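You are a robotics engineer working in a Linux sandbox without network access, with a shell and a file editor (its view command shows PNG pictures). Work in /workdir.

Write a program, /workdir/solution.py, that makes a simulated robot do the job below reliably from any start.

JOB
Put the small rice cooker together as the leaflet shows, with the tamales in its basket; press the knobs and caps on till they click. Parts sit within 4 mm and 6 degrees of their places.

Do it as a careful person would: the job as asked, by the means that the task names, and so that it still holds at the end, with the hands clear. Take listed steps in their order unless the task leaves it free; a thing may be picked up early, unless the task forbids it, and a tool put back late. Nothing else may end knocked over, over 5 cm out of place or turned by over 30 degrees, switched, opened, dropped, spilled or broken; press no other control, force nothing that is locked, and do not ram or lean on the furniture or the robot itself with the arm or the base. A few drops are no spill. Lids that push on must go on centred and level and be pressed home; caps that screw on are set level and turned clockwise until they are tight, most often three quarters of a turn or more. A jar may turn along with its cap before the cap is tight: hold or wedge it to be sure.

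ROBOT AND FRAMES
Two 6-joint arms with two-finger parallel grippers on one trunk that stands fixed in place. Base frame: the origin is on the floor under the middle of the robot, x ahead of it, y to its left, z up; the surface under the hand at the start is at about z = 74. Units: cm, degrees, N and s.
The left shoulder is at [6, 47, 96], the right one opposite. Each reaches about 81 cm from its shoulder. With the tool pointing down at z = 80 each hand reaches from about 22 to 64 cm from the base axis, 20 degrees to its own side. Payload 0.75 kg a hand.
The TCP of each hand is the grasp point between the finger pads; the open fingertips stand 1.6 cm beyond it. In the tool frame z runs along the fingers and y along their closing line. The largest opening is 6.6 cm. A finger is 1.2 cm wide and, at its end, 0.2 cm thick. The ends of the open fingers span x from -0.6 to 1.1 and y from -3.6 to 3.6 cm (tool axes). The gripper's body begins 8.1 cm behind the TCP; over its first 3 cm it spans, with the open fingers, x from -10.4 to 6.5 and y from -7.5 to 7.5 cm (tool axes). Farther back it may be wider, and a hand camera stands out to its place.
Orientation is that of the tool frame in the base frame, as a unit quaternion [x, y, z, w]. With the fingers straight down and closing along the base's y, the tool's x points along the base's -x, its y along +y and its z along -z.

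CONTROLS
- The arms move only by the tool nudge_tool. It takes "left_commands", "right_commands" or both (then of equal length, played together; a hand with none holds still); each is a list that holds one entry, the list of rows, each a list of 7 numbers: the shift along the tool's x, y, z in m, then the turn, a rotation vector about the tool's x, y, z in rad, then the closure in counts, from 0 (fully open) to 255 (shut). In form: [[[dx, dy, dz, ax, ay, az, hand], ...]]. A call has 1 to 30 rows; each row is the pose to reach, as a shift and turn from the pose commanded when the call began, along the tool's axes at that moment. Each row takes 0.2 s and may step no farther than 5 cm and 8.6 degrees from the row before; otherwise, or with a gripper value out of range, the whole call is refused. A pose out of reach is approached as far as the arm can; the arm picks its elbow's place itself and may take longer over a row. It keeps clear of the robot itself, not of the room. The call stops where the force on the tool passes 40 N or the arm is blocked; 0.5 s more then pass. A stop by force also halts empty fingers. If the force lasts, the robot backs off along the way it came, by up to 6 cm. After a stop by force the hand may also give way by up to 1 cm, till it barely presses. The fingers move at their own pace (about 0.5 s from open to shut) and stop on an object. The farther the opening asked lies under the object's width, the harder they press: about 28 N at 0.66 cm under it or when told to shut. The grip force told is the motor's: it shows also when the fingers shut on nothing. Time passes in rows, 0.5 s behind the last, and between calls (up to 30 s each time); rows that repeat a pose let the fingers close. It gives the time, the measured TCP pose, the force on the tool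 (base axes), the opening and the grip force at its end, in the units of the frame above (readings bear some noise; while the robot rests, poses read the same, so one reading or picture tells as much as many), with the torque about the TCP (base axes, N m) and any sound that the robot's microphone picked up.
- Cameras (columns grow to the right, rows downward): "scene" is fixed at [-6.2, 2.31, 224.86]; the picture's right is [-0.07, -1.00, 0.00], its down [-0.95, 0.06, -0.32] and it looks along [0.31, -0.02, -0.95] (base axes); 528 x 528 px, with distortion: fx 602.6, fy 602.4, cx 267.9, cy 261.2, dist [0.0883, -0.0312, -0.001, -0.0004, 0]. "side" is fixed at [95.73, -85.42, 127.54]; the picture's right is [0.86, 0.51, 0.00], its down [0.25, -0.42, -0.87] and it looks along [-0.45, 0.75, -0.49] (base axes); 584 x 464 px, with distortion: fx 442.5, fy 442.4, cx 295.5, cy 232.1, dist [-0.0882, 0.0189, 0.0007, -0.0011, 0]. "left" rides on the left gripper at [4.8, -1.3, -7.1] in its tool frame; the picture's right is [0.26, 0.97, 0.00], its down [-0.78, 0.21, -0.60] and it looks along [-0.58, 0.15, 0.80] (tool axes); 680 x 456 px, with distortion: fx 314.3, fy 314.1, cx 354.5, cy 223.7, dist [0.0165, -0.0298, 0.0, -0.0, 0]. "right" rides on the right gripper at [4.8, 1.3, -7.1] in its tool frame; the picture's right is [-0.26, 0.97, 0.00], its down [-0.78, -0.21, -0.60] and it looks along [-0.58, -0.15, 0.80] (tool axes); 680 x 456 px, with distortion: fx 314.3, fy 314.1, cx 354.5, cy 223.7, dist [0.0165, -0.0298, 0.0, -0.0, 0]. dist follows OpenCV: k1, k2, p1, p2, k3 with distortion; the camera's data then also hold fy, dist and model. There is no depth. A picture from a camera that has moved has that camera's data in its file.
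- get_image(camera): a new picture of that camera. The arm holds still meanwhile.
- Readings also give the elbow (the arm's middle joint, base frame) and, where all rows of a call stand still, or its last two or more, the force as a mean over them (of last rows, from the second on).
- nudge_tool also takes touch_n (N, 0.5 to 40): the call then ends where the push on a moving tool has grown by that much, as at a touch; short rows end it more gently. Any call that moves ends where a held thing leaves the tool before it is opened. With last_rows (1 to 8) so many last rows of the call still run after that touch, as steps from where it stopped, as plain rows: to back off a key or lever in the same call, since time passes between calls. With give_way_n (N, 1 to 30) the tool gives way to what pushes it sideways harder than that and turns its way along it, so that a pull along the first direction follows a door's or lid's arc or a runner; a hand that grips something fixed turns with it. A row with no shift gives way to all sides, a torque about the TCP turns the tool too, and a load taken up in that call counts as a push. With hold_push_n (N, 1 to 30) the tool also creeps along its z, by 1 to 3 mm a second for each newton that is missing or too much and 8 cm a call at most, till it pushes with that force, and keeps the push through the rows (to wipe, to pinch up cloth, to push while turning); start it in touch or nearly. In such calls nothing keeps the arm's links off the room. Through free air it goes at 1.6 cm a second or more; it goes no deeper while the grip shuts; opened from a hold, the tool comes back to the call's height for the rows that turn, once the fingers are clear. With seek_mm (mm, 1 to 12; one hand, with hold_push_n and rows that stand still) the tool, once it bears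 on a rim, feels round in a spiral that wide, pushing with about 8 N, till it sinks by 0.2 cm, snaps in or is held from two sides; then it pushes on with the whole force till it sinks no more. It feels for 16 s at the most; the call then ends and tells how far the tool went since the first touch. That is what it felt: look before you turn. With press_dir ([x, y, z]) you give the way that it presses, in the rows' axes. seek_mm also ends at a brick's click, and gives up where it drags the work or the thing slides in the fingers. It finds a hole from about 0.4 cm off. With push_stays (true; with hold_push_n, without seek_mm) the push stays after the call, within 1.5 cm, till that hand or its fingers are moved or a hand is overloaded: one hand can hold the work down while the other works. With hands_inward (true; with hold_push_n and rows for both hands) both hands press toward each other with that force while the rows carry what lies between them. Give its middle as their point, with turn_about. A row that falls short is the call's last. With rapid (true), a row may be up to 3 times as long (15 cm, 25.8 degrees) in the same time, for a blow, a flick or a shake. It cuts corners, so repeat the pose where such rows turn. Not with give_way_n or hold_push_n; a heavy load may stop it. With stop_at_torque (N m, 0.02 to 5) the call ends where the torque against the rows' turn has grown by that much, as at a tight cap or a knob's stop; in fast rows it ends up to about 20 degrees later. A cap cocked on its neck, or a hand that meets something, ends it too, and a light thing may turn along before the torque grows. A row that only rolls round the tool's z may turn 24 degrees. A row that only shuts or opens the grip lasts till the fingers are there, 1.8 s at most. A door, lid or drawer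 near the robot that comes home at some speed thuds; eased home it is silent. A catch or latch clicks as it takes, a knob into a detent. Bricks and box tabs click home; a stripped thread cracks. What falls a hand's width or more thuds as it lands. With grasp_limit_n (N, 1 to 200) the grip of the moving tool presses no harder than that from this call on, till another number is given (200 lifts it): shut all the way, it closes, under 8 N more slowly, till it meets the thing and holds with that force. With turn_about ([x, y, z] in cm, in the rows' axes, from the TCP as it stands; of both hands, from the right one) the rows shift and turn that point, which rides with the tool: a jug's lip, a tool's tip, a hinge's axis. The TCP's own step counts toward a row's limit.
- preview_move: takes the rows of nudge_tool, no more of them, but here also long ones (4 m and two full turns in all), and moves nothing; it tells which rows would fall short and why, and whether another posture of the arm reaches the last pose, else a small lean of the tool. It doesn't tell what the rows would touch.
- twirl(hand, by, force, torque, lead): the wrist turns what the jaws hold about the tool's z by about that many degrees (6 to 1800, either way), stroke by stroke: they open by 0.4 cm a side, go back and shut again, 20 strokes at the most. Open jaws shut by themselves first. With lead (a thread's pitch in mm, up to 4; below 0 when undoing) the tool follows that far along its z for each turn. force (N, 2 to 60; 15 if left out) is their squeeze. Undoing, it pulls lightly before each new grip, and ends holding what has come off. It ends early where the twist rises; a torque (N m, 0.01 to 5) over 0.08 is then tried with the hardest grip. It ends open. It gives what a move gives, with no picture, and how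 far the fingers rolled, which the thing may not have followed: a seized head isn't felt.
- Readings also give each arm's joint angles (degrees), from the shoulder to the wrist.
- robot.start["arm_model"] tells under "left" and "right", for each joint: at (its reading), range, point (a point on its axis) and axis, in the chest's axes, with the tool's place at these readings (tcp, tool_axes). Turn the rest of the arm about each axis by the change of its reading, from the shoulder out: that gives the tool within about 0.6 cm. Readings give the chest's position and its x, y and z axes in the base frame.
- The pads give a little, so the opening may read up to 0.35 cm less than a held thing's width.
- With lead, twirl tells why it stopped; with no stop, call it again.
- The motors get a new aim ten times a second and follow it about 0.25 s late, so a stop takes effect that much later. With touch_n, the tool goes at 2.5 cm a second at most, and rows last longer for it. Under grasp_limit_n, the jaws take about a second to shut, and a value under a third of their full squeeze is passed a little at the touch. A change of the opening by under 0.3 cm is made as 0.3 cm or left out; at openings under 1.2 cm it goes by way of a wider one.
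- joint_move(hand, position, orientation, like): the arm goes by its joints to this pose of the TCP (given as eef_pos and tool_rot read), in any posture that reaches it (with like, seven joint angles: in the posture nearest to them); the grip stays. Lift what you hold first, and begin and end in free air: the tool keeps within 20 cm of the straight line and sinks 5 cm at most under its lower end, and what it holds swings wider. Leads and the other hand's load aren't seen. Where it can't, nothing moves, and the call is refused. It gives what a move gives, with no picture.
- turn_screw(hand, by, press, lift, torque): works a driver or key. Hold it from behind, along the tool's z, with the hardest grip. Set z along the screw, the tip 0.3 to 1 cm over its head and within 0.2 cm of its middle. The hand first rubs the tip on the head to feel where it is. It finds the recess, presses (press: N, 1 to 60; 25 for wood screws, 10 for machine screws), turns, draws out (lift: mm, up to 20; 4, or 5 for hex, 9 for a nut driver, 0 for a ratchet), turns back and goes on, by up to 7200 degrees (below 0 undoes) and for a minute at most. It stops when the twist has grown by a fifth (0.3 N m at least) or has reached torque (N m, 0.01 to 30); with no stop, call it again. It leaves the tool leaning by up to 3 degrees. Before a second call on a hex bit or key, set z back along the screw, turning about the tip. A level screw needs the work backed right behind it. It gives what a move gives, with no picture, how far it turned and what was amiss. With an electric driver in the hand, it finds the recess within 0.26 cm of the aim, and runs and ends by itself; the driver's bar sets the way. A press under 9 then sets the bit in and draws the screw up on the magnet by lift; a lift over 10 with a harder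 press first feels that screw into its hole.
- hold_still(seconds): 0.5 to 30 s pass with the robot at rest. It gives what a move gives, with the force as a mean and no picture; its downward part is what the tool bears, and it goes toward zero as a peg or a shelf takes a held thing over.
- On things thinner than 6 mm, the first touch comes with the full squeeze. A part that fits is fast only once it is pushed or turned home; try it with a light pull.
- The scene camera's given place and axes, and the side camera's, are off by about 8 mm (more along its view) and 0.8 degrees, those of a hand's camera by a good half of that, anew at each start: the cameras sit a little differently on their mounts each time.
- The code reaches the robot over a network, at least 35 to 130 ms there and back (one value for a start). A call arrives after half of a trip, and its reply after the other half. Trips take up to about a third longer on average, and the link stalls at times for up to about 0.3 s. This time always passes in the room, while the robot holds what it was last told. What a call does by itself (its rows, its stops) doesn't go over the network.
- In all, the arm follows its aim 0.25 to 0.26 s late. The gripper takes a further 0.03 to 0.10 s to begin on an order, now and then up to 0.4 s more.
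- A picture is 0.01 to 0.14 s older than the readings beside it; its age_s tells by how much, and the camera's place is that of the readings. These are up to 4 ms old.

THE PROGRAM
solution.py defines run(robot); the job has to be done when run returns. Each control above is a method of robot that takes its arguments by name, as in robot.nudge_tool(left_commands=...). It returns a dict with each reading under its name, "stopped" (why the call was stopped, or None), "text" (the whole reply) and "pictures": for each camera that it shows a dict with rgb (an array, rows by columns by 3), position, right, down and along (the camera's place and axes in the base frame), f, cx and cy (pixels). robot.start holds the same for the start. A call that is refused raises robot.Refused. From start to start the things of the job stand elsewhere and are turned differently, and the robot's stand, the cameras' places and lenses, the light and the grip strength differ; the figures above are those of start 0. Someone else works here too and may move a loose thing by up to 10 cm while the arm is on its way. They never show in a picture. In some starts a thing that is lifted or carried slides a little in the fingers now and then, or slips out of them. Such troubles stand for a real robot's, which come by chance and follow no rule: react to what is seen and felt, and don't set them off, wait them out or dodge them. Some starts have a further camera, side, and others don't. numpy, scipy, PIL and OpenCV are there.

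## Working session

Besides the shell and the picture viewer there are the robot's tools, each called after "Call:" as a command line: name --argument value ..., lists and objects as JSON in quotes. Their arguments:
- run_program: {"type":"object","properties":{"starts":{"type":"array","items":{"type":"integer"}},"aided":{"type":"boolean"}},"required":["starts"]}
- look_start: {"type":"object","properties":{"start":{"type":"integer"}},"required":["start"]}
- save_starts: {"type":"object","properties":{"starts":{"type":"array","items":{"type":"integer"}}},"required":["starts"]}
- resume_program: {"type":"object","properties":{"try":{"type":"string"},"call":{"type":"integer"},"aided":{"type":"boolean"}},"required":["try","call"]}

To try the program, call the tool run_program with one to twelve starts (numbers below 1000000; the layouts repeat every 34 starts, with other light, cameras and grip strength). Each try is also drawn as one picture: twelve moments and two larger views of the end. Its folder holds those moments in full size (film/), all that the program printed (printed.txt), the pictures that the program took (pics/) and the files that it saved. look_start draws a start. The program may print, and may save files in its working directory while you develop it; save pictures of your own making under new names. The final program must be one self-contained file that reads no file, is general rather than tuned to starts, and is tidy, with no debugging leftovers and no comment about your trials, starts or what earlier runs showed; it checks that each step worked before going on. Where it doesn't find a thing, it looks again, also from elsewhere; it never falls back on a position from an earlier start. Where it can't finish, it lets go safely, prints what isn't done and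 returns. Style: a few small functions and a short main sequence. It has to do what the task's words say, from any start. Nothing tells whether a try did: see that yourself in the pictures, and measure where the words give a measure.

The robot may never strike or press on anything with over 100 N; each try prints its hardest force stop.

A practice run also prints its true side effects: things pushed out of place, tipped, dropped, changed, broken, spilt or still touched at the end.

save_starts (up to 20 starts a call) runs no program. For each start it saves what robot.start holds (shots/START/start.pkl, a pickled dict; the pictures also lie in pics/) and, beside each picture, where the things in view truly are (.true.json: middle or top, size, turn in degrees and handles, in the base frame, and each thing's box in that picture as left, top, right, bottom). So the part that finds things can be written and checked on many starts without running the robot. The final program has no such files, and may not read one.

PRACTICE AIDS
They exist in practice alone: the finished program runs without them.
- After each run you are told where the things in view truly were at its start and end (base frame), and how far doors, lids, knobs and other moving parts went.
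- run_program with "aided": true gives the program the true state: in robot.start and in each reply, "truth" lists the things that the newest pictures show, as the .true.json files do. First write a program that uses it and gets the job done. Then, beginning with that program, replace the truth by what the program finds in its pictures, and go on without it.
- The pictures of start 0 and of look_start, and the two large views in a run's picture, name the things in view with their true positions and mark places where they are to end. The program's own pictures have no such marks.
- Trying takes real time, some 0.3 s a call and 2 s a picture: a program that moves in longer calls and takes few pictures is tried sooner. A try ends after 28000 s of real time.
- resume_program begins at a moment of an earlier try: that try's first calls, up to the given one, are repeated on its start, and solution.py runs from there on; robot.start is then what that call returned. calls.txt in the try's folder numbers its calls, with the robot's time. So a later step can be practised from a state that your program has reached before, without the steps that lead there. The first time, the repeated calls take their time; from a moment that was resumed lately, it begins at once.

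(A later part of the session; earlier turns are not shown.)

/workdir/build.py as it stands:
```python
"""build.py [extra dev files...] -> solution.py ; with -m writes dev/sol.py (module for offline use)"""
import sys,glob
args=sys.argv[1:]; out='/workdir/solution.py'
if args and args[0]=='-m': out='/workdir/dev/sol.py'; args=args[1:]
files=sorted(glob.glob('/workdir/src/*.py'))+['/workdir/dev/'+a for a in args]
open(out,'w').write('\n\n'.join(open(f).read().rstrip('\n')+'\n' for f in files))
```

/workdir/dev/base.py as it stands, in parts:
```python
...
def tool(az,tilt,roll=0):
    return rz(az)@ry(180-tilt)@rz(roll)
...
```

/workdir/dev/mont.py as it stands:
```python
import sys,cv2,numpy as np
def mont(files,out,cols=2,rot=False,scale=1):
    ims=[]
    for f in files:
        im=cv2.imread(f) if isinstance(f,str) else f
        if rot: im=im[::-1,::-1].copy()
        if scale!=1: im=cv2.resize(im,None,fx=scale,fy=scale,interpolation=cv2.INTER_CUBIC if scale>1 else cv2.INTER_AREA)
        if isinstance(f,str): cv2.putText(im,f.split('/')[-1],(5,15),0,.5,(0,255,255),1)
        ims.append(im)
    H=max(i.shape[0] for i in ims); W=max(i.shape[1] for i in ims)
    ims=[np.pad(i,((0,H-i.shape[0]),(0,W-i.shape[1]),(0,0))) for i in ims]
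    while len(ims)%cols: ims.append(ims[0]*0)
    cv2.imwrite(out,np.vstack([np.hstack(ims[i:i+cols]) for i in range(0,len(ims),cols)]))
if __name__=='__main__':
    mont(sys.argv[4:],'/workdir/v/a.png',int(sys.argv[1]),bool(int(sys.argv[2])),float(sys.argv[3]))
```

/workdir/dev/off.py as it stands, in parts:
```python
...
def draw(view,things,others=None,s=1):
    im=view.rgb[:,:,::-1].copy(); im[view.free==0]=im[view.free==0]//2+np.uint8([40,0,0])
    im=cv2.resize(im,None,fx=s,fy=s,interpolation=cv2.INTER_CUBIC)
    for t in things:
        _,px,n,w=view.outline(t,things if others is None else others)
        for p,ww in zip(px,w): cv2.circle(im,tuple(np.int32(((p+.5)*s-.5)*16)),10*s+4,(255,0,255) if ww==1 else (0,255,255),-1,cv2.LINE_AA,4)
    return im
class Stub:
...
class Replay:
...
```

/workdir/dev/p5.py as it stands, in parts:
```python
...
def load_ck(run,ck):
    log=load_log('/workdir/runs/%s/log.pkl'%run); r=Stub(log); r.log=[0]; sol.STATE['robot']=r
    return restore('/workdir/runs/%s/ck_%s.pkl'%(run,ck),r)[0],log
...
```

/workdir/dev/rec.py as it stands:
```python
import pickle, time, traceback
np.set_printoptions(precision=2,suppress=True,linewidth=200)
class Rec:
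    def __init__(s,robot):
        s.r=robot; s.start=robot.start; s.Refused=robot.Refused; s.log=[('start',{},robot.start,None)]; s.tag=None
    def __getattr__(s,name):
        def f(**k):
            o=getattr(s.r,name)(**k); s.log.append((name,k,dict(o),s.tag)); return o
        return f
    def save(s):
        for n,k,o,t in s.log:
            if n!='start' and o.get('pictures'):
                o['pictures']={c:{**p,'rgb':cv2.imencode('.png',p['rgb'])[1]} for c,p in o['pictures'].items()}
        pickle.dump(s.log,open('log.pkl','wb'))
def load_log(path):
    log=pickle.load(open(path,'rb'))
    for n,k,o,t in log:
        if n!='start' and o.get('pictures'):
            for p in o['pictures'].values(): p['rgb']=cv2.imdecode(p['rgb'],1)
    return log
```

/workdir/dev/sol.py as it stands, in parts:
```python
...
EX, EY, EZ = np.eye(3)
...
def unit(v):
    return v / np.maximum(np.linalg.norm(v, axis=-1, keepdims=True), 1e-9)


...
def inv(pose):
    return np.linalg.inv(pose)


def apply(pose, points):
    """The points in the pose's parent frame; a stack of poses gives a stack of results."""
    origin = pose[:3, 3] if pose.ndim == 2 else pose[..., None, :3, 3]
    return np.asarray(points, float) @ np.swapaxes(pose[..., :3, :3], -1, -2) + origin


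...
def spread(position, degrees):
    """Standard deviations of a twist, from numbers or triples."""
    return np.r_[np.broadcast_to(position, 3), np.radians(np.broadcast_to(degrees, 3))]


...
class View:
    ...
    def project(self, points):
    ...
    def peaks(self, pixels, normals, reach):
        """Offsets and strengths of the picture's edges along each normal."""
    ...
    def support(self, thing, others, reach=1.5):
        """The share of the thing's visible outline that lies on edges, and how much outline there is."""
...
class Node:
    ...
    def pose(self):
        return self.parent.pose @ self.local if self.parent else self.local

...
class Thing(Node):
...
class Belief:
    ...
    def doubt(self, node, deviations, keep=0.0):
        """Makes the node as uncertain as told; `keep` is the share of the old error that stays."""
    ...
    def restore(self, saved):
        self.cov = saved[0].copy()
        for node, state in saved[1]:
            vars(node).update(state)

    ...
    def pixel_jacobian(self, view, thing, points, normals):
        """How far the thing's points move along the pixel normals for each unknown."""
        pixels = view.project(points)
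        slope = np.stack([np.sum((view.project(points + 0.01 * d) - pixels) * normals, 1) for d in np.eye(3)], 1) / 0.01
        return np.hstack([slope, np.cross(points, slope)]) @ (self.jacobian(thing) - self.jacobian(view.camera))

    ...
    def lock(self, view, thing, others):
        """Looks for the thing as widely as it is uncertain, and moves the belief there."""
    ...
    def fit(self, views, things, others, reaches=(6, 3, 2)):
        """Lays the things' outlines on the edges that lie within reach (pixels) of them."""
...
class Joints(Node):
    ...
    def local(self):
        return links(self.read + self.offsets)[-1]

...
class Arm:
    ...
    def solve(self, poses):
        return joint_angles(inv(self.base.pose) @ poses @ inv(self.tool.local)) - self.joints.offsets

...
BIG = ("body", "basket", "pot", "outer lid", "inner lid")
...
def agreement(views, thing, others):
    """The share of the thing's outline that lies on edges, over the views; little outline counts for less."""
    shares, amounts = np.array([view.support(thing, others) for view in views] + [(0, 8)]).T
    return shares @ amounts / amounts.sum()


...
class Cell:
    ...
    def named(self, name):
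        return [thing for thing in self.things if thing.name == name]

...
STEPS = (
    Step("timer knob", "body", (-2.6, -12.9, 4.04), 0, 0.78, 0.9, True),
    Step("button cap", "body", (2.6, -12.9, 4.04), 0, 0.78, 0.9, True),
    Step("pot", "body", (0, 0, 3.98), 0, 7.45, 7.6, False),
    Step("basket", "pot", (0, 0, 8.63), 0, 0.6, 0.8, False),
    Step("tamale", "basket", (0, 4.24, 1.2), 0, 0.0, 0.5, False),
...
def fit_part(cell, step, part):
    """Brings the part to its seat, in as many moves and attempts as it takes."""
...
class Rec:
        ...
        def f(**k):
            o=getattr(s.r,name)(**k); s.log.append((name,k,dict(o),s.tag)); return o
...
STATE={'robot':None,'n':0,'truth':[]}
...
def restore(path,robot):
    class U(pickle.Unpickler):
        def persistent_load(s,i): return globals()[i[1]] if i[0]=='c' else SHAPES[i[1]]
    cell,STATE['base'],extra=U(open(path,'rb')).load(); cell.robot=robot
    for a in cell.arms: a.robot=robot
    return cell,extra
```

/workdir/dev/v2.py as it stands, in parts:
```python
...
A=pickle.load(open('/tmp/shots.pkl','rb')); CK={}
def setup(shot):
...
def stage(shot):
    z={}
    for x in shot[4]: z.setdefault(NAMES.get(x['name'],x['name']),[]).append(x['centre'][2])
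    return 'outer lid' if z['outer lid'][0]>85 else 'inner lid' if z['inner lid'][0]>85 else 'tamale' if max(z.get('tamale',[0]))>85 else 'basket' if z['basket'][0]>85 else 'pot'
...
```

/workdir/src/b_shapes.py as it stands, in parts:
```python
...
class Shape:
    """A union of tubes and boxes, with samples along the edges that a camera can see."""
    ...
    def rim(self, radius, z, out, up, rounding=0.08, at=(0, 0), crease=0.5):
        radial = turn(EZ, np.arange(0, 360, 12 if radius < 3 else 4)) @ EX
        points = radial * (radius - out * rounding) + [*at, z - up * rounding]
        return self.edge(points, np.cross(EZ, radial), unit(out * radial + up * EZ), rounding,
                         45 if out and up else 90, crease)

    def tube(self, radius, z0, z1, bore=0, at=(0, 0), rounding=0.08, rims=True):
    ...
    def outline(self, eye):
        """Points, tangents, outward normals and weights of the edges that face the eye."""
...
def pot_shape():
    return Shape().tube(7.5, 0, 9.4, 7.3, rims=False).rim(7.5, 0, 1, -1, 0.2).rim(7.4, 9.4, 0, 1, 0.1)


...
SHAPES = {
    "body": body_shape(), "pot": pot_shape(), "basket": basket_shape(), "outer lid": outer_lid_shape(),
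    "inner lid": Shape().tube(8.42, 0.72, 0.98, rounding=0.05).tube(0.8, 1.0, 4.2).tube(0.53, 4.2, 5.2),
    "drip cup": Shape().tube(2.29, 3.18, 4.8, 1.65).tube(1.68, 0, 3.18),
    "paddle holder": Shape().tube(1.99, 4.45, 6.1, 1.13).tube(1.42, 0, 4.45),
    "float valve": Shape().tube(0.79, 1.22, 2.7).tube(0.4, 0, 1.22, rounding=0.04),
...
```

View /workdir/v/a.png

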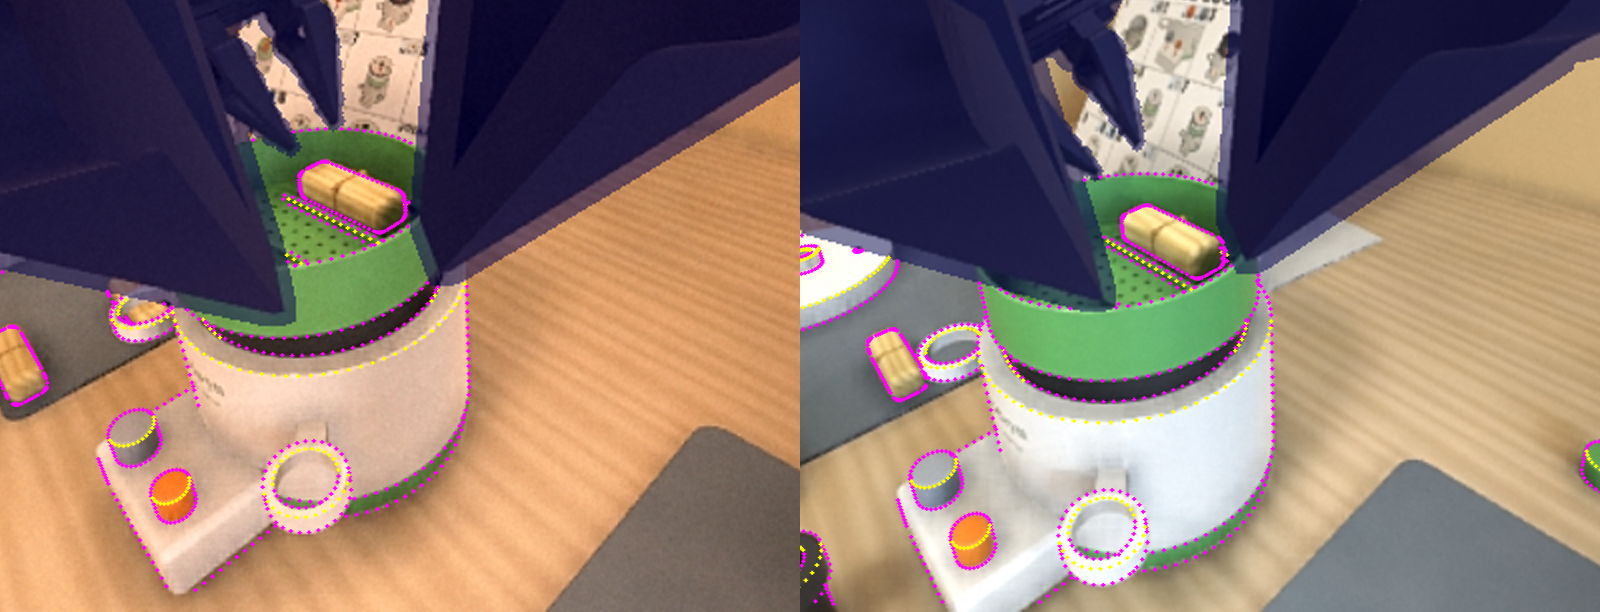

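```bash
cd /workdir/dev; cat > v5.py <<'E'
from p5 import *
import sol
r=Stub([(0,0,{})]); r.log=[0]; sol.STATE['robot']=r
for run in sys.argv[1:]:
  print(run)
  for k in range(0,16):
    try: c=restore('/workdir/runs/%s/ck_%d.pkl'%(run,k),r)[0]
    except Exception: break
    b=c.named('body')[0]
    print(k,b.pose[:3,3],b.pose[:2,2]*57,*['| %s %s %s'%(a.tool.local[:3,3],a.base.local[:3,3]-a.shoulder[:3,3],a.joints.offsets) for a in c.arms], c.arms[0].shoulder[:3,3])
E
OMP_NUM_THREADS=1 python v5.py 013_start21 | sed -E 's/ +/ /g; s/\[ /[/g'
```

```text
013_start21
0 [49.32 -0.96 73.95] [-0.23 -0.02] | [0. 0.01 -0. ] [0.57 0.08 0.12] [-0.08 0.09 -0.03 0.19 2.53 0.23] | [0. -0.01 0. ] [-0.27 0.32 0.18] [0.45 0.26 -0.18 -2.25 0.95 1.28] [6.02 47. 96.01]
1 [49.29 -0.92 73.97] [-0.27 -0.04] | [-0.02 -0.01 0.04] [0.49 0.05 0.08] [-0.04 0.12 -0.2 0.19 2.68 0.21] | [0. -0.01 0. ] [-0.26 0.28 0.2 ] [0.51 0.26 -0.18 -2.25 0.95 1.28] [6.02 47. 96.01]
2 [49.25 -0.88 73.95] [-0.24 -0.08] | [-0.01 0.01 0.01] [0.51 0.06 0.11] [-0.04 0.11 -0.12 0.18 2.61 0.2 ] | [0. -0.01 0. ] [-0.25 0.29 0.19] [0.51 0.26 -0.18 -2.25 0.95 1.28] [6.02 47. 96.01]
3 [48.93 -1.19 73.9 ] [-0.27 -0.12] | [-0.11 -0.14 -0. ] [0.52 -0.03 0.15] [-0.01 0.11 -0.07 0.18 2.61 0.12] | [-0.02 0.07 0.03] [-0.2 0.24 0.13] [0.56 0.22 -0.27 -2.25 1.06 1.25] [6.02 47. 96.01]
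4 [48.81 -0.68 73.89] [-0.25 -0.09] | [-0.08 -0.14 -0.01] [0.51 -0.02 0.17] [-0.03 0.12 -0.08 0.18 2.62 0.13] | [0.1 0.04 0. ] [-0.17 0.25 0.12] [0.63 0.18 -0.16 -2.27 1.01 1.37] [6.02 47. 96.01]
5 [48.85 -0.84 73.88] [-0.28 -0.16] | [-0.06 -0.16 0.13] [0.53 0.01 0.15] [-0.07 0.11 -0.1 0.18 2.62 0.12] | [-0.08 0.17 -0.05] [-0.22 0.3 0.08] [0.59 0.19 -0.25 -2.28 1.08 1.37] [6.02 47. 96.01]
6 [48.82 -1.01 73.88] [-0.23 -0.16] | [-0.09 -0.23 0.12] [0.54 0.02 0.17] [-0.08 0.11 -0.03 0.18 2.54 0.11] | [-0.02 0.08 -0.01] [-0.22 0.3 0.07] [0.59 0.22 -0.31 -2.28 1.13 1.35] [6.02 47. 96.01]
7 [48.92 -1.07 73.88] [-0.25 -0.21] | [0.05 -0.18 -0.05] [0.53 0.02 0.15] [-0.06 0.1 -0.08 0.18 2.58 0.1 ] | [0.12 0.02 -0.12] [-0.21 0.28 0.08] [0.61 0.22 -0.28 -2.28 1.11 1.36] [6.02 47. 96.01]
8 [48.62 -0.51 73.89] [-0.29 -0.12] | [0.12 -0.09 -0.11] [0.54 0.06 0.15] [-0.06 0.11 -0.1 0.17 2.6 0.12] | [0.1 0.1 0.11] [-0.27 0.28 0.06] [0.59 0.25 -0.43 -2.26 1.14 1.38] [6.02 47. 96.01]
9 [48.58 -0.89 73.89] [-0.28 -0.17] | [0.12 -0.22 0.15] [0.54 0.05 0.16] [-0.08 0.12 -0.08 0.18 2.59 0.09] | [-0.02 0.08 0.01] [-0.26 0.3 0.06] [0.57 0.23 -0.42 -2.25 1.16 1.36] [6.02 47. 96.01]
10 [48.69 -0.84 73.91] [-0.26 -0.16] | [0.06 -0.09 0.11] [0.56 0.07 0.15] [-0.11 0.14 -0.09 0.17 2.6 0.06] | [-0.02 0.03 0. ] [-0.26 0.3 0.07] [0.58 0.24 -0.41 -2.26 1.14 1.35] [6.02 47. 96.01]
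11 [48.75 -0.76 73.93] [-0.25 -0.18] | [0.01 -0.01 0.01] [0.56 0.06 0.15] [-0.1 0.14 -0.09 0.18 2.6 0.07] | [0.03 -0.01 0.04] [-0.26 0.29 0.05] [0.58 0.22 -0.43 -2.25 1.16 1.36] [6.02 47. 96.01]
12 [48.79 -0.81 73.96] [-0.21 -0.16] | [0.03 0.02 0.06] [0.56 0.07 0.15] [-0.11 0.16 -0.09 0.18 2.59 0.06] | [0. -0. 0.] [-0.26 0.3 0.05] [0.57 0.22 -0.43 -2.25 1.16 1.35] [6.02 47. 96.01]
13 [49.06 -0.81 73.97] [-0.31 -0.08] | [-0.01 0.01 0.01] [0.57 0.07 0.16] [-0.11 0.16 -0.08 0.18 2.59 0.07] | [0.06 0.01 -0.02] [-0.26 0.3 0.05] [0.58 0.21 -0.42 -2.26 1.16 1.34] [6.02 47. 96.01]
14 [49.16 -0.87 73.96] [-0.31 -0.03] | [-0.01 0.01 0.01] [0.56 0.07 0.16] [-0.1 0.16 -0.09 0.18 2.59 0.08] | [-0.02 0.01 -0. ] [-0.26 0.3 0.05] [0.57 0.23 -0.44 -2.25 1.16 1.33] [6.02 47. 96.01]
15 [48.84 -0.61 73.89] [-0.6 0.07] | [-0.03 0.02 -0.14] [0.57 0.08 0.19] [-0.11 0.21 -0.12 0.18 2.59 0.06] | [0.2 0. -0.03] [-0.28 0.31 0.05] [0.53 0.23 -0.45 -2.22 1.16 1.27] [6.02 47. 96.01]
```

```bash
cd /workdir/dev; cat > v6.py <<'E'
"""replays one step: v6.py run ck"""
from p5 import *
import sol,os
os.chdir('/tmp')
run,k=sys.argv[1],int(sys.argv[2])
c,log=load_ck(run,str(k)); R=Replay(log); R.i=sol.STATE['base']; R.log=log[:R.i+1]; sol.STATE['base']=0; sol.STATE['robot']=R
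c.robot=R
for a in c.arms: a.robot=R
body=c.named('body')[0]
for name in('fit','lock'):
    def wrapf(f,name=name):
        def g(self,views,things,*a):
            p=body.pose[:3,3].copy(); f(self,views,things,*a); d=body.pose[:3,3]-p; s=self.slots[body]
            if np.linalg.norm(d)>.03: print('   ',name,sys._getframe(1).f_code.co_name,[t.name for t in things][:5] if name=='fit' else things.name,len(views) if name=='fit' else 1,'d',d,'->',body.pose[:3,3],'sd',np.sqrt(np.diag(self.cov)[s][:3]))
        return g
    setattr(Belief,name,wrapf(getattr(Belief,name)))
step=STEPS[k]
fit_part(c,step,[t for t in c.named(step.name) if t.parent is None][0])
E
OMP_NUM_THREADS=1 python v6.py 013_start21 2 | sed -E 's/ +/ /g; s/\[ /[/g' | cut -c1-150;  python mont.py 1 0 1 /tmp/d102_over.jpg /tmp/d113_placed.jpg; ls /tmp/d*.jpg
```

```text
[87] plan pot left 0.01 True tilt 25.0 lean 0.0 0.4
[91] pick pot 0.70 | err [0.05 -0.02 0.1 ] T0
 fit refresh ['body', 'pot'] 1 d [0.03 0.04 -0. ] -> [49.3 -0.83 73.94] sd [0.13 0.13 0.06]
[93] pick pot 0.66 | err [-0.01 -0.09 0.11] T0
[94] grip 0.31 33.1 [0.22 -0.06 -0.07]
[96] held pot 0.53 | err [-0.01 -0.07 0.03] T1 hand [-0.04 -0.15 0.09] [1.4 -0.5 1.2]
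 fit track ['body'] 2 d [0.02 -0.03 -0. ] -> [49.32 -0.86 73.94] sd [0.13 0.14 0.06]
 fit refresh ['body', 'basket', 'pot', 'drip cup', 'button cap'] 2 d [-0.03 -0.1 -0.01] -> [49.28 -0.95 73.93] sd [0.11 0.12 0.06]
[101] held pot 0.66 | err [0.08 0.04 -0.02] T0 hand [-0.01 -0.14 0.12] [1.3 -0.2 1.4]
[101] over pot 0.67 off [-0.28 0.38 10.95] t0.5 y0.0 | err [0.08 0.04 -0.02] T0 z14.8 hand [-0.01 -0.14 0.12] [1.3 -0.2 1.4]
 fit track ['body'] 2 d [-0.07 -0.09 -0.01] -> [49.21 -1.04 73.92] sd [0.12 0.13 0.06]
[104] held pot 0.69 | err [0.13 0.08 0.02] T0 hand [-0.01 -0.13 0.18] [1.5 0.1 1.3]
[104] over pot 0.57 off [-0.13 0.05 9.19] t0.4 y0.0 | err [0.13 0.08 0.02] T0 z13.1 hand [-0.01 -0.13 0.18] [1.5 0.1 1.3]
[107] peck [-0.03 0.14 6.6 ] of 7.0499999999999945 F -0.2 [-1.0, 1.3, -0.1]
[109] down pot 0.00 off [-0.1 0.06 0.17] t0.5 y0.0 hand [-0.01 -0.13 0.18] [1.5 0.1 1.3]
 fit refresh ['body', 'basket', 'pot', 'inner lid', 'button cap'] 2 d [-0.26 -0.19 -0.01] -> [48.93 -1.22 73.9 ] sd [0.11 0.12 0.06]
[113] placed pot 0.70 off [0.05 0.22 -0.02] t0.6 y0.0 | err [0.25 -0.06 -0.09] T0 z4.0
/tmp/d091_pick.jpg
/tmp/d093_pick.jpg
/tmp/d096_held.jpg
/tmp/d101_held.jpg
/tmp/d101_over.jpg
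/tmp/d104_held.jpg
/tmp/d104_over.jpg
/tmp/d113_placed.jpg[ WARN:0@0.007] global loadsave.cpp:275 findDecoder imread_('/tmp/d102_over.jpg'): can't open/read file: check file path/integrity
Traceback (most recent call last):
  File "/workdir/dev/mont.py", line 15, in <module>
    mont(sys.argv[4:],'/workdir/v/a.png',int(sys.argv[1]),bool(int(sys.argv[2])),float(sys.argv[3]))
    ~~~~^^^^^^^^^^^^^^^^^^^^^^^^^^^^^^^^^^^^^^^^^^^^^^^^^^^^^^^^^^^^^^^^^^^^^^^^^^^^^^^^^^^^^^^^^^^^
  File "/workdir/dev/mont.py", line 10, in mont
    H=max(i.shape[0] for i in ims); W=max(i.shape[1] for i in ims)
  File "/workdir/dev/mont.py", line 10, in <genexpr>
    H=max(i.shape[0] for i in ims); W=max(i.shape[1] for i in ims)
          ^^^^^^^
AttributeError: 'NoneType' object has no attribute 'shape'
```

```bash
cd /workdir/dev; python mont.py 1 0 1.1 /tmp/d104_over.jpg /tmp/d113_placed.jpg
```

```text
(no output)
```

View /workdir/v/a.png

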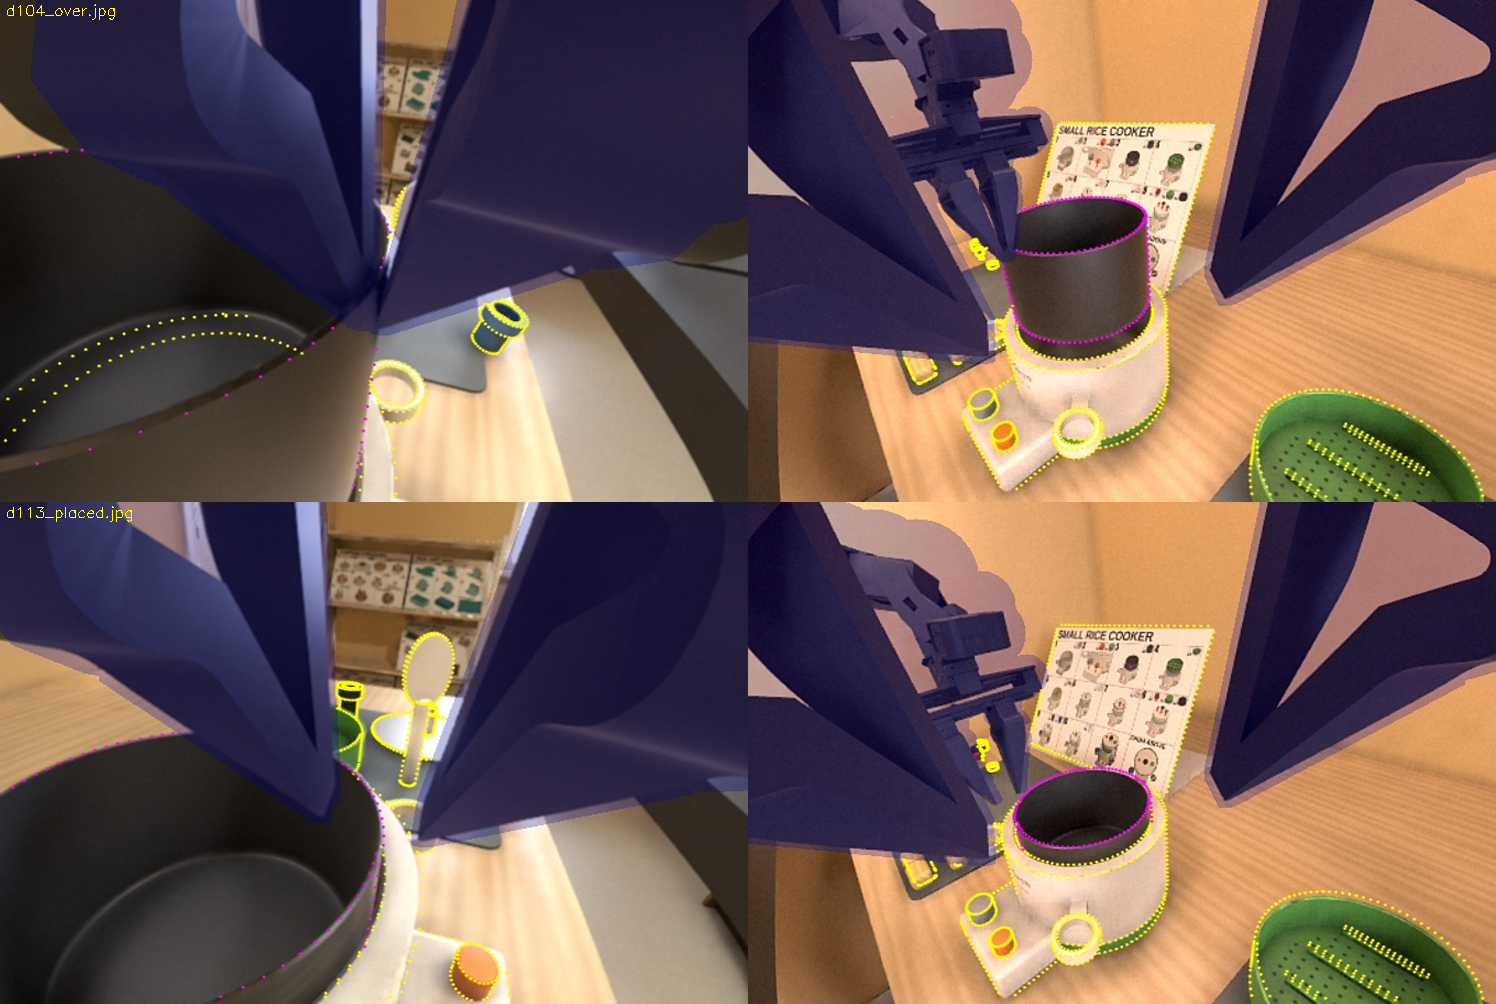

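```bash
cd /workdir/dev; cat > v4.py <<'E'
from v2 import *
S=[s for s in A if stage(s)=='pot' and s[2]=='placed' and [x for x in s[4] if 'pot' in x['name']][0]['centre'][2]>82]; ims=[]
for s in S:
    c,views=setup(s); v=views[0]; arm=[a for a in c.arms if a.camera is v.camera][0]; before=arm.tool.pose; body=c.named('body')[0]
    for t in c.belief.slots:
        if t is not arm.tool: c.belief.doubt(t,np.ones(6)*1e-4)
    ths=[t for t in c.things if t.tilt==0]
    c.belief.doubt(arm.tool,spread(.4,.3)); c.belief.lock(v,c.named('pot')[0],c.things)
    for k in range(3): c.belief.doubt(arm.tool,spread(.3,.3)); c.belief.fit([v],ths,c.things,(10,6,4,2.5))
    print(s[:2],np.round([v.support(t,c.things,1)[0] for t in (body,c.named('pot')[0])],2))
    if s[0][9:] in('21','29','11','30'):
        im=draw(v,c.things,s=2)[::-1,::-1]; ims.append(im[350:,300:1100])
mont(ims,'/workdir/v/a.png',2)
E
OMP_NUM_THREADS=1 python v4.py | sed -E 's/ +/ /g; s/array//g'
```

```text
('013_start11', 112) [0.37 0.73]
('013_start18', 113) [0.4 0.75]
('013_start19', 114) [0.49 0.59]
('013_start19', 139) [0.8 0.66]
('013_start21', 113) [0.47 0.74]
('013_start23', 113) [0.66 0.83]
('013_start29', 118) [0.63 0.73]
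('013_start30', 115) [0.47 0.71]
('013_start33', 126) [0.57 0.71]
('013_start5', 112) [0.54 0.76]
('013_start5', 259) [0.52 0.7 ]
('013_start9', 114) [0.41 0.64]
('013_start9', 138) [0.76 0.73]
```

View /workdir/v/a.png

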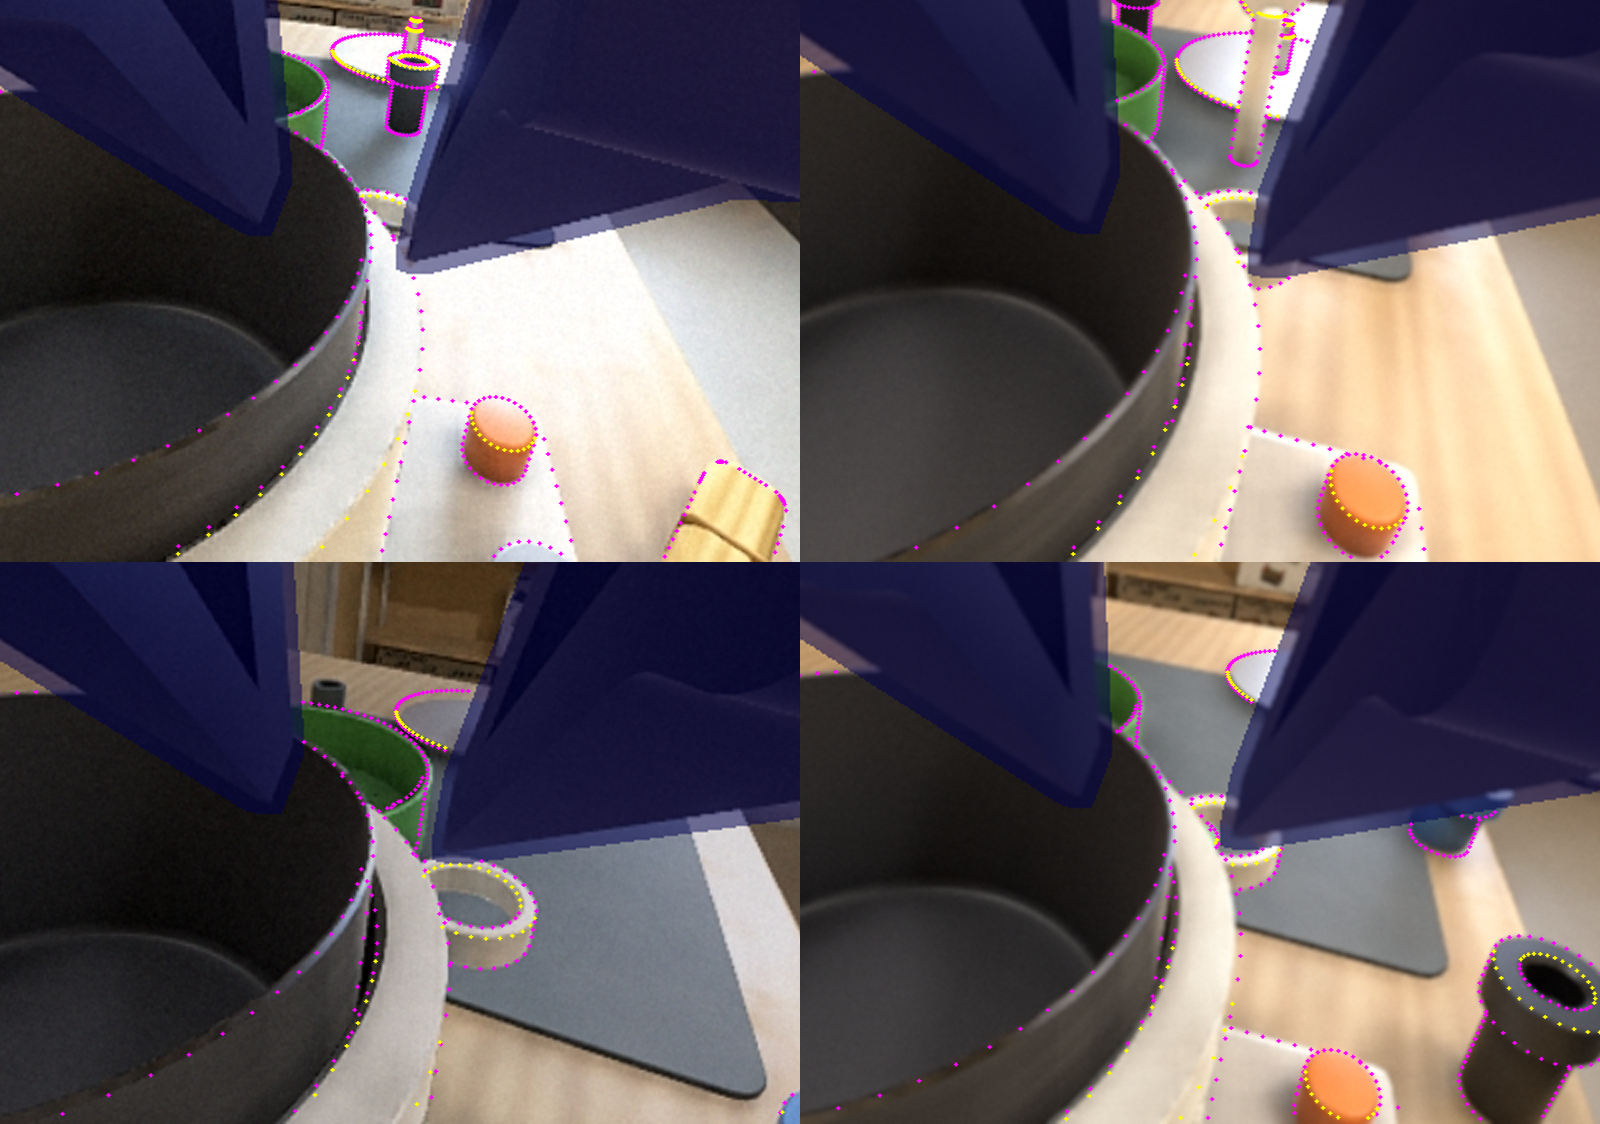

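```bash
cd /workdir; python - <<'E'
p='src/b_shapes.py'; s=open(p).read()
s=s.replace('''    return Shape().tube(7.5, 0, 9.4, 7.3, rims=False).rim(7.5, 0, 1, -1, 0.2).rim(7.4, 9.4, 0, 1, 0.1)''','''    shape = Shape().tube(7.5, 0, 9.4, 7.3, rims=False).rim(7.5, 0, 1, -1, 0.2).rim(7.4, 9.4, 0, 1, 0.1)
    shape.tubes.append((0, 0, 0, 0.3, 7.5, 0, 0.08))
    return shape''')
open(p,'w').write(s)
E
python build.py -m rec.py dbg.py; cd dev; cat > v7.py <<'E'
"""refines the circular edges"""
from v2 import *
import copy
def groups(shape):
    """consecutive edge samples that belong together"""
    e=shape.edges; cut=[0]
    key=np.c_[e[:,9:].round(3),np.abs(e[:,5]).round(2),e[:,8].round(2),np.where(np.abs(e[:,5])>.5,0,e[:,2]).round(3)]
    for i in range(1,len(e)):
        if (key[i]!=key[i-1]).any() or np.linalg.norm(e[i,:3]-e[i-1,:3])>2.5: cut.append(i)
    out=[]
    for a,b in zip(cut,cut[1:]+[len(e)]):
        s=copy.copy(shape); s.edges=e[a:b]; ctr=s.edges[:,:3].mean(0); vert=abs(e[a,5])>.5
        r=np.linalg.norm((s.edges[0,:3]-ctr)[:2]); circ=vert and e[a,10]>3 or (b-a>=30 and np.ptp(np.linalg.norm((s.edges[:,:3]-ctr)[:,:2],axis=1))<.01)
        out.append((s,ctr,circ,'%s r%.2f z%.2f rnd%.2f at(%.1f,%.1f) m(%.1f)'%('side' if vert else 'rim',r,ctr[2],e[a,9],*ctr[:2],e[a,8])))
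    return out
NAMESET=('body','pot','basket','inner lid','outer lid')
G={n:groups(SHAPES[n]) for n in NAMESET}
ids={}
for n in G:
    for j,g in enumerate(G[n]):
        if g[2]: ids[n,j]=len(ids)
M=2*len(ids); H=np.zeros((M,M)); b=np.zeros(M); hit={k:np.zeros((2,2,2)) for k in ids}
for s in A[::1]:
    c,views=setup(s); ths=[t for t in c.things if t.tilt==0 and (np.linalg.norm(t.pose[:2,3]-c.named('body')[0].pose[:2,3])<15 or t.name in BIG)]
    for t in c.belief.slots:
        if t not in [a.tool for a in c.arms]: c.belief.doubt(t,np.ones(6)*1e-4)
    for v in views:
        arm=[a for a in c.arms if a.camera is v.camera][0]
        c.belief.doubt(arm.tool,spread(.4,.3)); big=max((t for t in ths if t.name in BIG),key=lambda t:v.outline(t,c.things)[3].sum()); c.belief.lock(v,big,c.things)
        for k in range(2): c.belief.doubt(arm.tool,spread(.3,.4)); c.belief.fit([v],ths,c.things,(10,6,4,2.5))
        if agreement([v],big,c.things)<.45: continue
        rows=[]; sl=c.belief.slots[arm.tool]
        for t in ths:
            for j,g in enumerate(G.get(t.name,[(t.shape,None,False)])):
                sub=Thing(t.name,t.pose,shape=g[0]); P,px,nn,w=v.outline(sub,c.things)
                if len(P)<3: continue
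                scale=v.focal[0]/np.linalg.norm(P-v.pose[:3,3],axis=1); off,st=v.peaks(px,nn,7); wd=np.maximum(1.2,.12*scale)[:,None]
                L=st**2*np.exp(-.5*(off/wd)**2); k=L.argmax(1); o=off[np.arange(len(P)),k]; l=L.max(1); l=l/(l+.1)
                Jc=c.belief.pixel_jacobian(v,sub,P,nn)[:,sl]; Js=np.zeros((len(P),M))
                if g[2]:
                    rad=unit((P-apply(t.pose,g[1]))*[1,1,0]); i=ids[t.name,j]
                    for a,d in enumerate((rad,EZ)): Js[:,2*i+a]=np.sum((v.project(P+.01*d)-px)*nn,1)/.01
                    for near in(0,1):
                        for cr in (0,1):
                            m=((scale>16)==near)&((w<1)==cr); hit[t.name,j][near,cr]+=[(st*(np.abs(off)<wd)).max(1)[m].sum(),m.sum()]
                rows.append((Jc,Js,o,w*l/(1+(scale/12)**2)))
        Jc,Js,o,w=(np.concatenate(x) for x in zip(*rows))
        Hc=(Jc.T*w)@Jc+np.diag(1/spread(.3,.3)**2)*4; X=(Jc.T*w)@Js; K=np.linalg.solve(Hc,X).T
        H+=(Js.T*w)@Js-K@X; b+=(Js.T*w)@o-K@((Jc.T*w)@o)
x=np.linalg.solve(H+np.eye(M)*2000,b); sd=np.sqrt(np.diag(np.linalg.inv(H+np.eye(M)*2000)))
for (n,j),i in ids.items():
    h=hit[n,j]; print(n,G[n][j][3],'dr %.3f dz %.3f'%tuple(x[2*i:2*i+2]),'far sil/crease, near:',' '.join('%.2f(%d)'%(a/max(m,1),m/100) for a,m in h.reshape(4,2)))
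E
time OMP_NUM_THREADS=1 python v7.py
```

```text
body side r0.00 z6.60 rnd9.20 at(0.0,0.0) m(0.0) dr 0.016 dz -0.001 far sil/crease, near: 0.66(56) 0.00(0) 0.57(1) 0.00(0)
body side r0.00 z1.65 rnd8.87 at(0.0,0.0) m(0.0) dr 0.000 dz 0.000 far sil/crease, near: 0.00(0) 0.00(0) 0.00(0) 0.00(0)
body rim r9.18 z11.48 rnd0.02 at(-0.0,0.0) m(0.7) dr -0.015 dz 0.051 far sil/crease, near: 0.43(23) 0.39(82) 0.61(5) 0.58(1)
body rim r7.77 z11.45 rnd0.05 at(-0.0,-0.0) m(0.7) dr 0.130 dz 0.002 far sil/crease, near: 0.59(80) 0.00(0) 0.58(2) 0.00(0)
body rim r7.71 z11.26 rnd0.01 at(-0.0,0.0) m(0.7) dr 0.105 dz 0.062 far sil/crease, near: 0.27(4) 0.65(23) 0.61(0) 0.73(1)
body rim r8.90 z2.00 rnd0.30 at(-0.0,0.0) m(-0.7) dr -0.019 dz -0.000 far sil/crease, near: 0.79(52) 0.00(0) 0.00(0) 0.00(0)
body rim r8.82 z0.05 rnd0.05 at(-0.0,-0.0) m(-0.7) dr 0.025 dz -0.034 far sil/crease, near: 0.50(44) 0.00(0) 0.00(0) 0.00(0)
body side r0.00 z4.45 rnd0.40 at(-2.6,-12.9) m(0.0) dr 0.000 dz 0.000 far sil/crease, near: 0.00(0) 0.00(0) 0.00(0) 0.00(0)
body rim r0.35 z4.05 rnd0.05 at(-2.6,-12.9) m(-0.7) dr 0.000 dz 0.000 far sil/crease, near: 0.00(0) 0.00(0) 0.00(0) 0.00(0)
body rim r0.35 z4.85 rnd0.05 at(-2.6,-12.9) m(0.7) dr 0.000 dz 0.000 far sil/crease, near: 0.00(0) 0.00(0) 0.00(0) 0.00(0)
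body side r0.00 z4.45 rnd0.40 at(2.6,-12.9) m(0.0) dr 0.000 dz 0.000 far sil/crease, near: 0.00(0) 0.00(0) 0.00(0) 0.00(0)
body rim r0.35 z4.05 rnd0.05 at(2.6,-12.9) m(-0.7) dr 0.000 dz 0.000 far sil/crease, near: 0.00(0) 0.00(0) 0.00(0) 0.00(0)
body rim r0.35 z4.85 rnd0.05 at(2.6,-12.9) m(0.7) dr 0.000 dz 0.000 far sil/crease, near: 0.00(0) 0.00(0) 0.00(0) 0.00(0)
body side r0.00 z7.85 rnd2.37 at(-9.3,-8.4) m(0.0) dr -0.006 dz -0.001 far sil/crease, near: 0.81(10) 0.00(0) 0.79(0) 0.00(0)
body rim r2.31 z7.36 rnd0.06 at(-9.3,-8.4) m(-0.7) dr -0.010 dz -0.064 far sil/crease, near: 0.70(28) 0.00(0) 0.00(0) 0.00(0)
body side r0.00 z7.85 rnd2.07 at(9.3,-8.4) m(0.0) dr -0.021 dz -0.001 far sil/crease, near: 0.53(10) 0.00(0) 0.64(0) 0.00(0)
body rim r2.01 z7.36 rnd0.06 at(9.3,-8.4) m(-0.7) dr -0.018 dz -0.055 far sil/crease, near: 0.66(25) 0.00(0) 0.77(0) 0.00(0)
pot side r0.00 z4.70 rnd7.50 at(0.0,0.0) m(0.0) dr 0.059 dz 0.001 far sil/crease, near: 0.35(6) 0.00(0) 0.75(2) 0.00(0)
pot rim r7.30 z0.20 rnd0.20 at(-0.0,0.0) m(-0.7) dr -0.070 dz 0.103 far sil/crease, near: 0.12(3) 0.00(0) 0.74(0) 0.00(0)
pot rim r7.40 z9.30 rnd0.10 at(0.0,-0.0) m(1.0) dr 0.034 dz 0.056 far sil/crease, near: 0.73(26) 0.00(0) 0.75(5) 0.00(0)
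basket side r0.00 z2.87 rnd8.37 at(0.0,0.0) m(0.0) dr 0.011 dz -0.001 far sil/crease, near: 0.64(15) 0.00(0) 0.63(4) 0.00(0)
basket side r0.00 z0.90 rnd8.20 at(0.0,0.0) m(0.0) dr 0.000 dz 0.000 far sil/crease, near: 0.00(0) 0.00(0) 0.00(0) 0.00(0)
basket rim r8.29 z0.82 rnd0.08 at(0.0,-0.0) m(-0.7) dr 0.019 dz 0.114 far sil/crease, near: 0.74(55) 0.00(0) 0.71(2) 0.00(0)
basket rim r8.24 z4.88 rnd0.12 at(-0.0,-0.0) m(1.0) dr -0.002 dz 0.022 far sil/crease, near: 0.72(64) 0.00(0) 0.70(22) 0.00(0)
inner lid side r0.00 z0.85 rnd8.42 at(0.0,0.0) m(0.0) dr 0.000 dz 0.000 far sil/crease, near: 0.00(0) 0.00(0) 0.00(0) 0.00(0)
inner lid rim r8.37 z0.77 rnd0.05 at(0.0,-0.0) m(-0.7) dr -0.029 dz 0.059 far sil/crease, near: 0.65(22) 0.00(0) 0.60(0) 0.00(0)
inner lid rim r8.37 z0.93 rnd0.05 at(0.0,-0.0) m(0.7) dr 0.025 dz -0.005 far sil/crease, near: 0.46(21) 0.67(22) 0.68(8) 0.86(0)
inner lid side r0.00 z2.60 rnd0.80 at(0.0,0.0) m(0.0) dr -0.012 dz 0.000 far sil/crease, near: 0.46(5) 0.00(0) 0.65(1) 0.00(0)
inner lid rim r0.72 z1.08 rnd0.08 at(-0.0,0.0) m(-0.7) dr -0.017 dz -0.018 far sil/crease, near: 0.45(8) 0.00(0) 0.50(3) 0.00(0)
inner lid rim r0.72 z4.12 rnd0.08 at(-0.0,0.0) m(0.7) dr 0.005 dz 0.012 far sil/crease, near: 0.16(2) 0.24(4) 0.38(2) 0.63(3)
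inner lid side r0.00 z4.70 rnd0.53 at(0.0,0.0) m(0.0) dr -0.024 dz 0.000 far sil/crease, near: 0.34(1) 0.00(0) 0.73(1) 0.00(0)
inner lid rim r0.45 z4.28 rnd0.08 at(-0.0,-0.0) m(-0.7) dr -0.001 dz -0.034 far sil/crease, near: 0.37(4) 0.00(0) 0.56(4) 0.09(0)
inner lid rim r0.45 z5.12 rnd0.08 at(-0.0,-0.0) m(0.7) dr -0.022 dz -0.012 far sil/crease, near: 0.37(3) 0.20(3) 0.54(4) 0.48(4)
outer lid side r0.00 z1.20 rnd8.95 at(0.0,0.0) m(0.0) dr -0.037 dz 0.000 far sil/crease, near: 0.62(10) 0.00(0) 0.80(0) 0.00(0)
outer lid rim r8.80 z0.15 rnd0.15 at(-0.0,0.0) m(-0.7) dr -0.003 dz 0.041 far sil/crease, near: 0.76(39) 0.00(0) 0.77(1) 0.00(0)
outer lid rim r8.80 z2.25 rnd0.15 at(-0.0,0.0) m(0.7) dr 0.027 dz -0.011 far sil/crease, near: 0.70(32) 0.69(35) 0.71(3) 0.69(0)
outer lid side r0.00 z3.20 rnd1.70 at(0.0,0.0) m(0.0) dr -0.018 dz -0.000 far sil/crease, near: 0.36(6) 0.00(0) 0.48(0) 0.00(0)
outer lid rim r1.62 z2.48 rnd0.08 at(-0.0,0.0) m(-0.7) dr 0.000 dz -0.002 far sil/crease, near: 0.64(12) 0.00(0) 0.54(2) 0.00(0)
outer lid side r0.00 z3.00 rnd1.00 at(5.5,0.0) m(0.0) dr -0.011 dz -0.000 far sil/crease, near: 0.90(4) 0.00(0) 0.87(0) 0.00(0)
outer lid rim r0.92 z2.48 rnd0.08 at(5.5,0.0) m(-0.7) dr -0.043 dz 0.021 far sil/crease, near: 0.89(11) 0.00(0) 0.87(1) 0.00(0)
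outer lid rim r0.52 z2.38 rnd0.02 at(-5.5,-0.0) m(0.7) dr 0.019 dz 0.013 far sil/crease, near: 0.43(16) 0.00(0) 0.84(3) 0.00(0)
real	3m22.901s
user	3m21.255s
sys	0m2.246s
```

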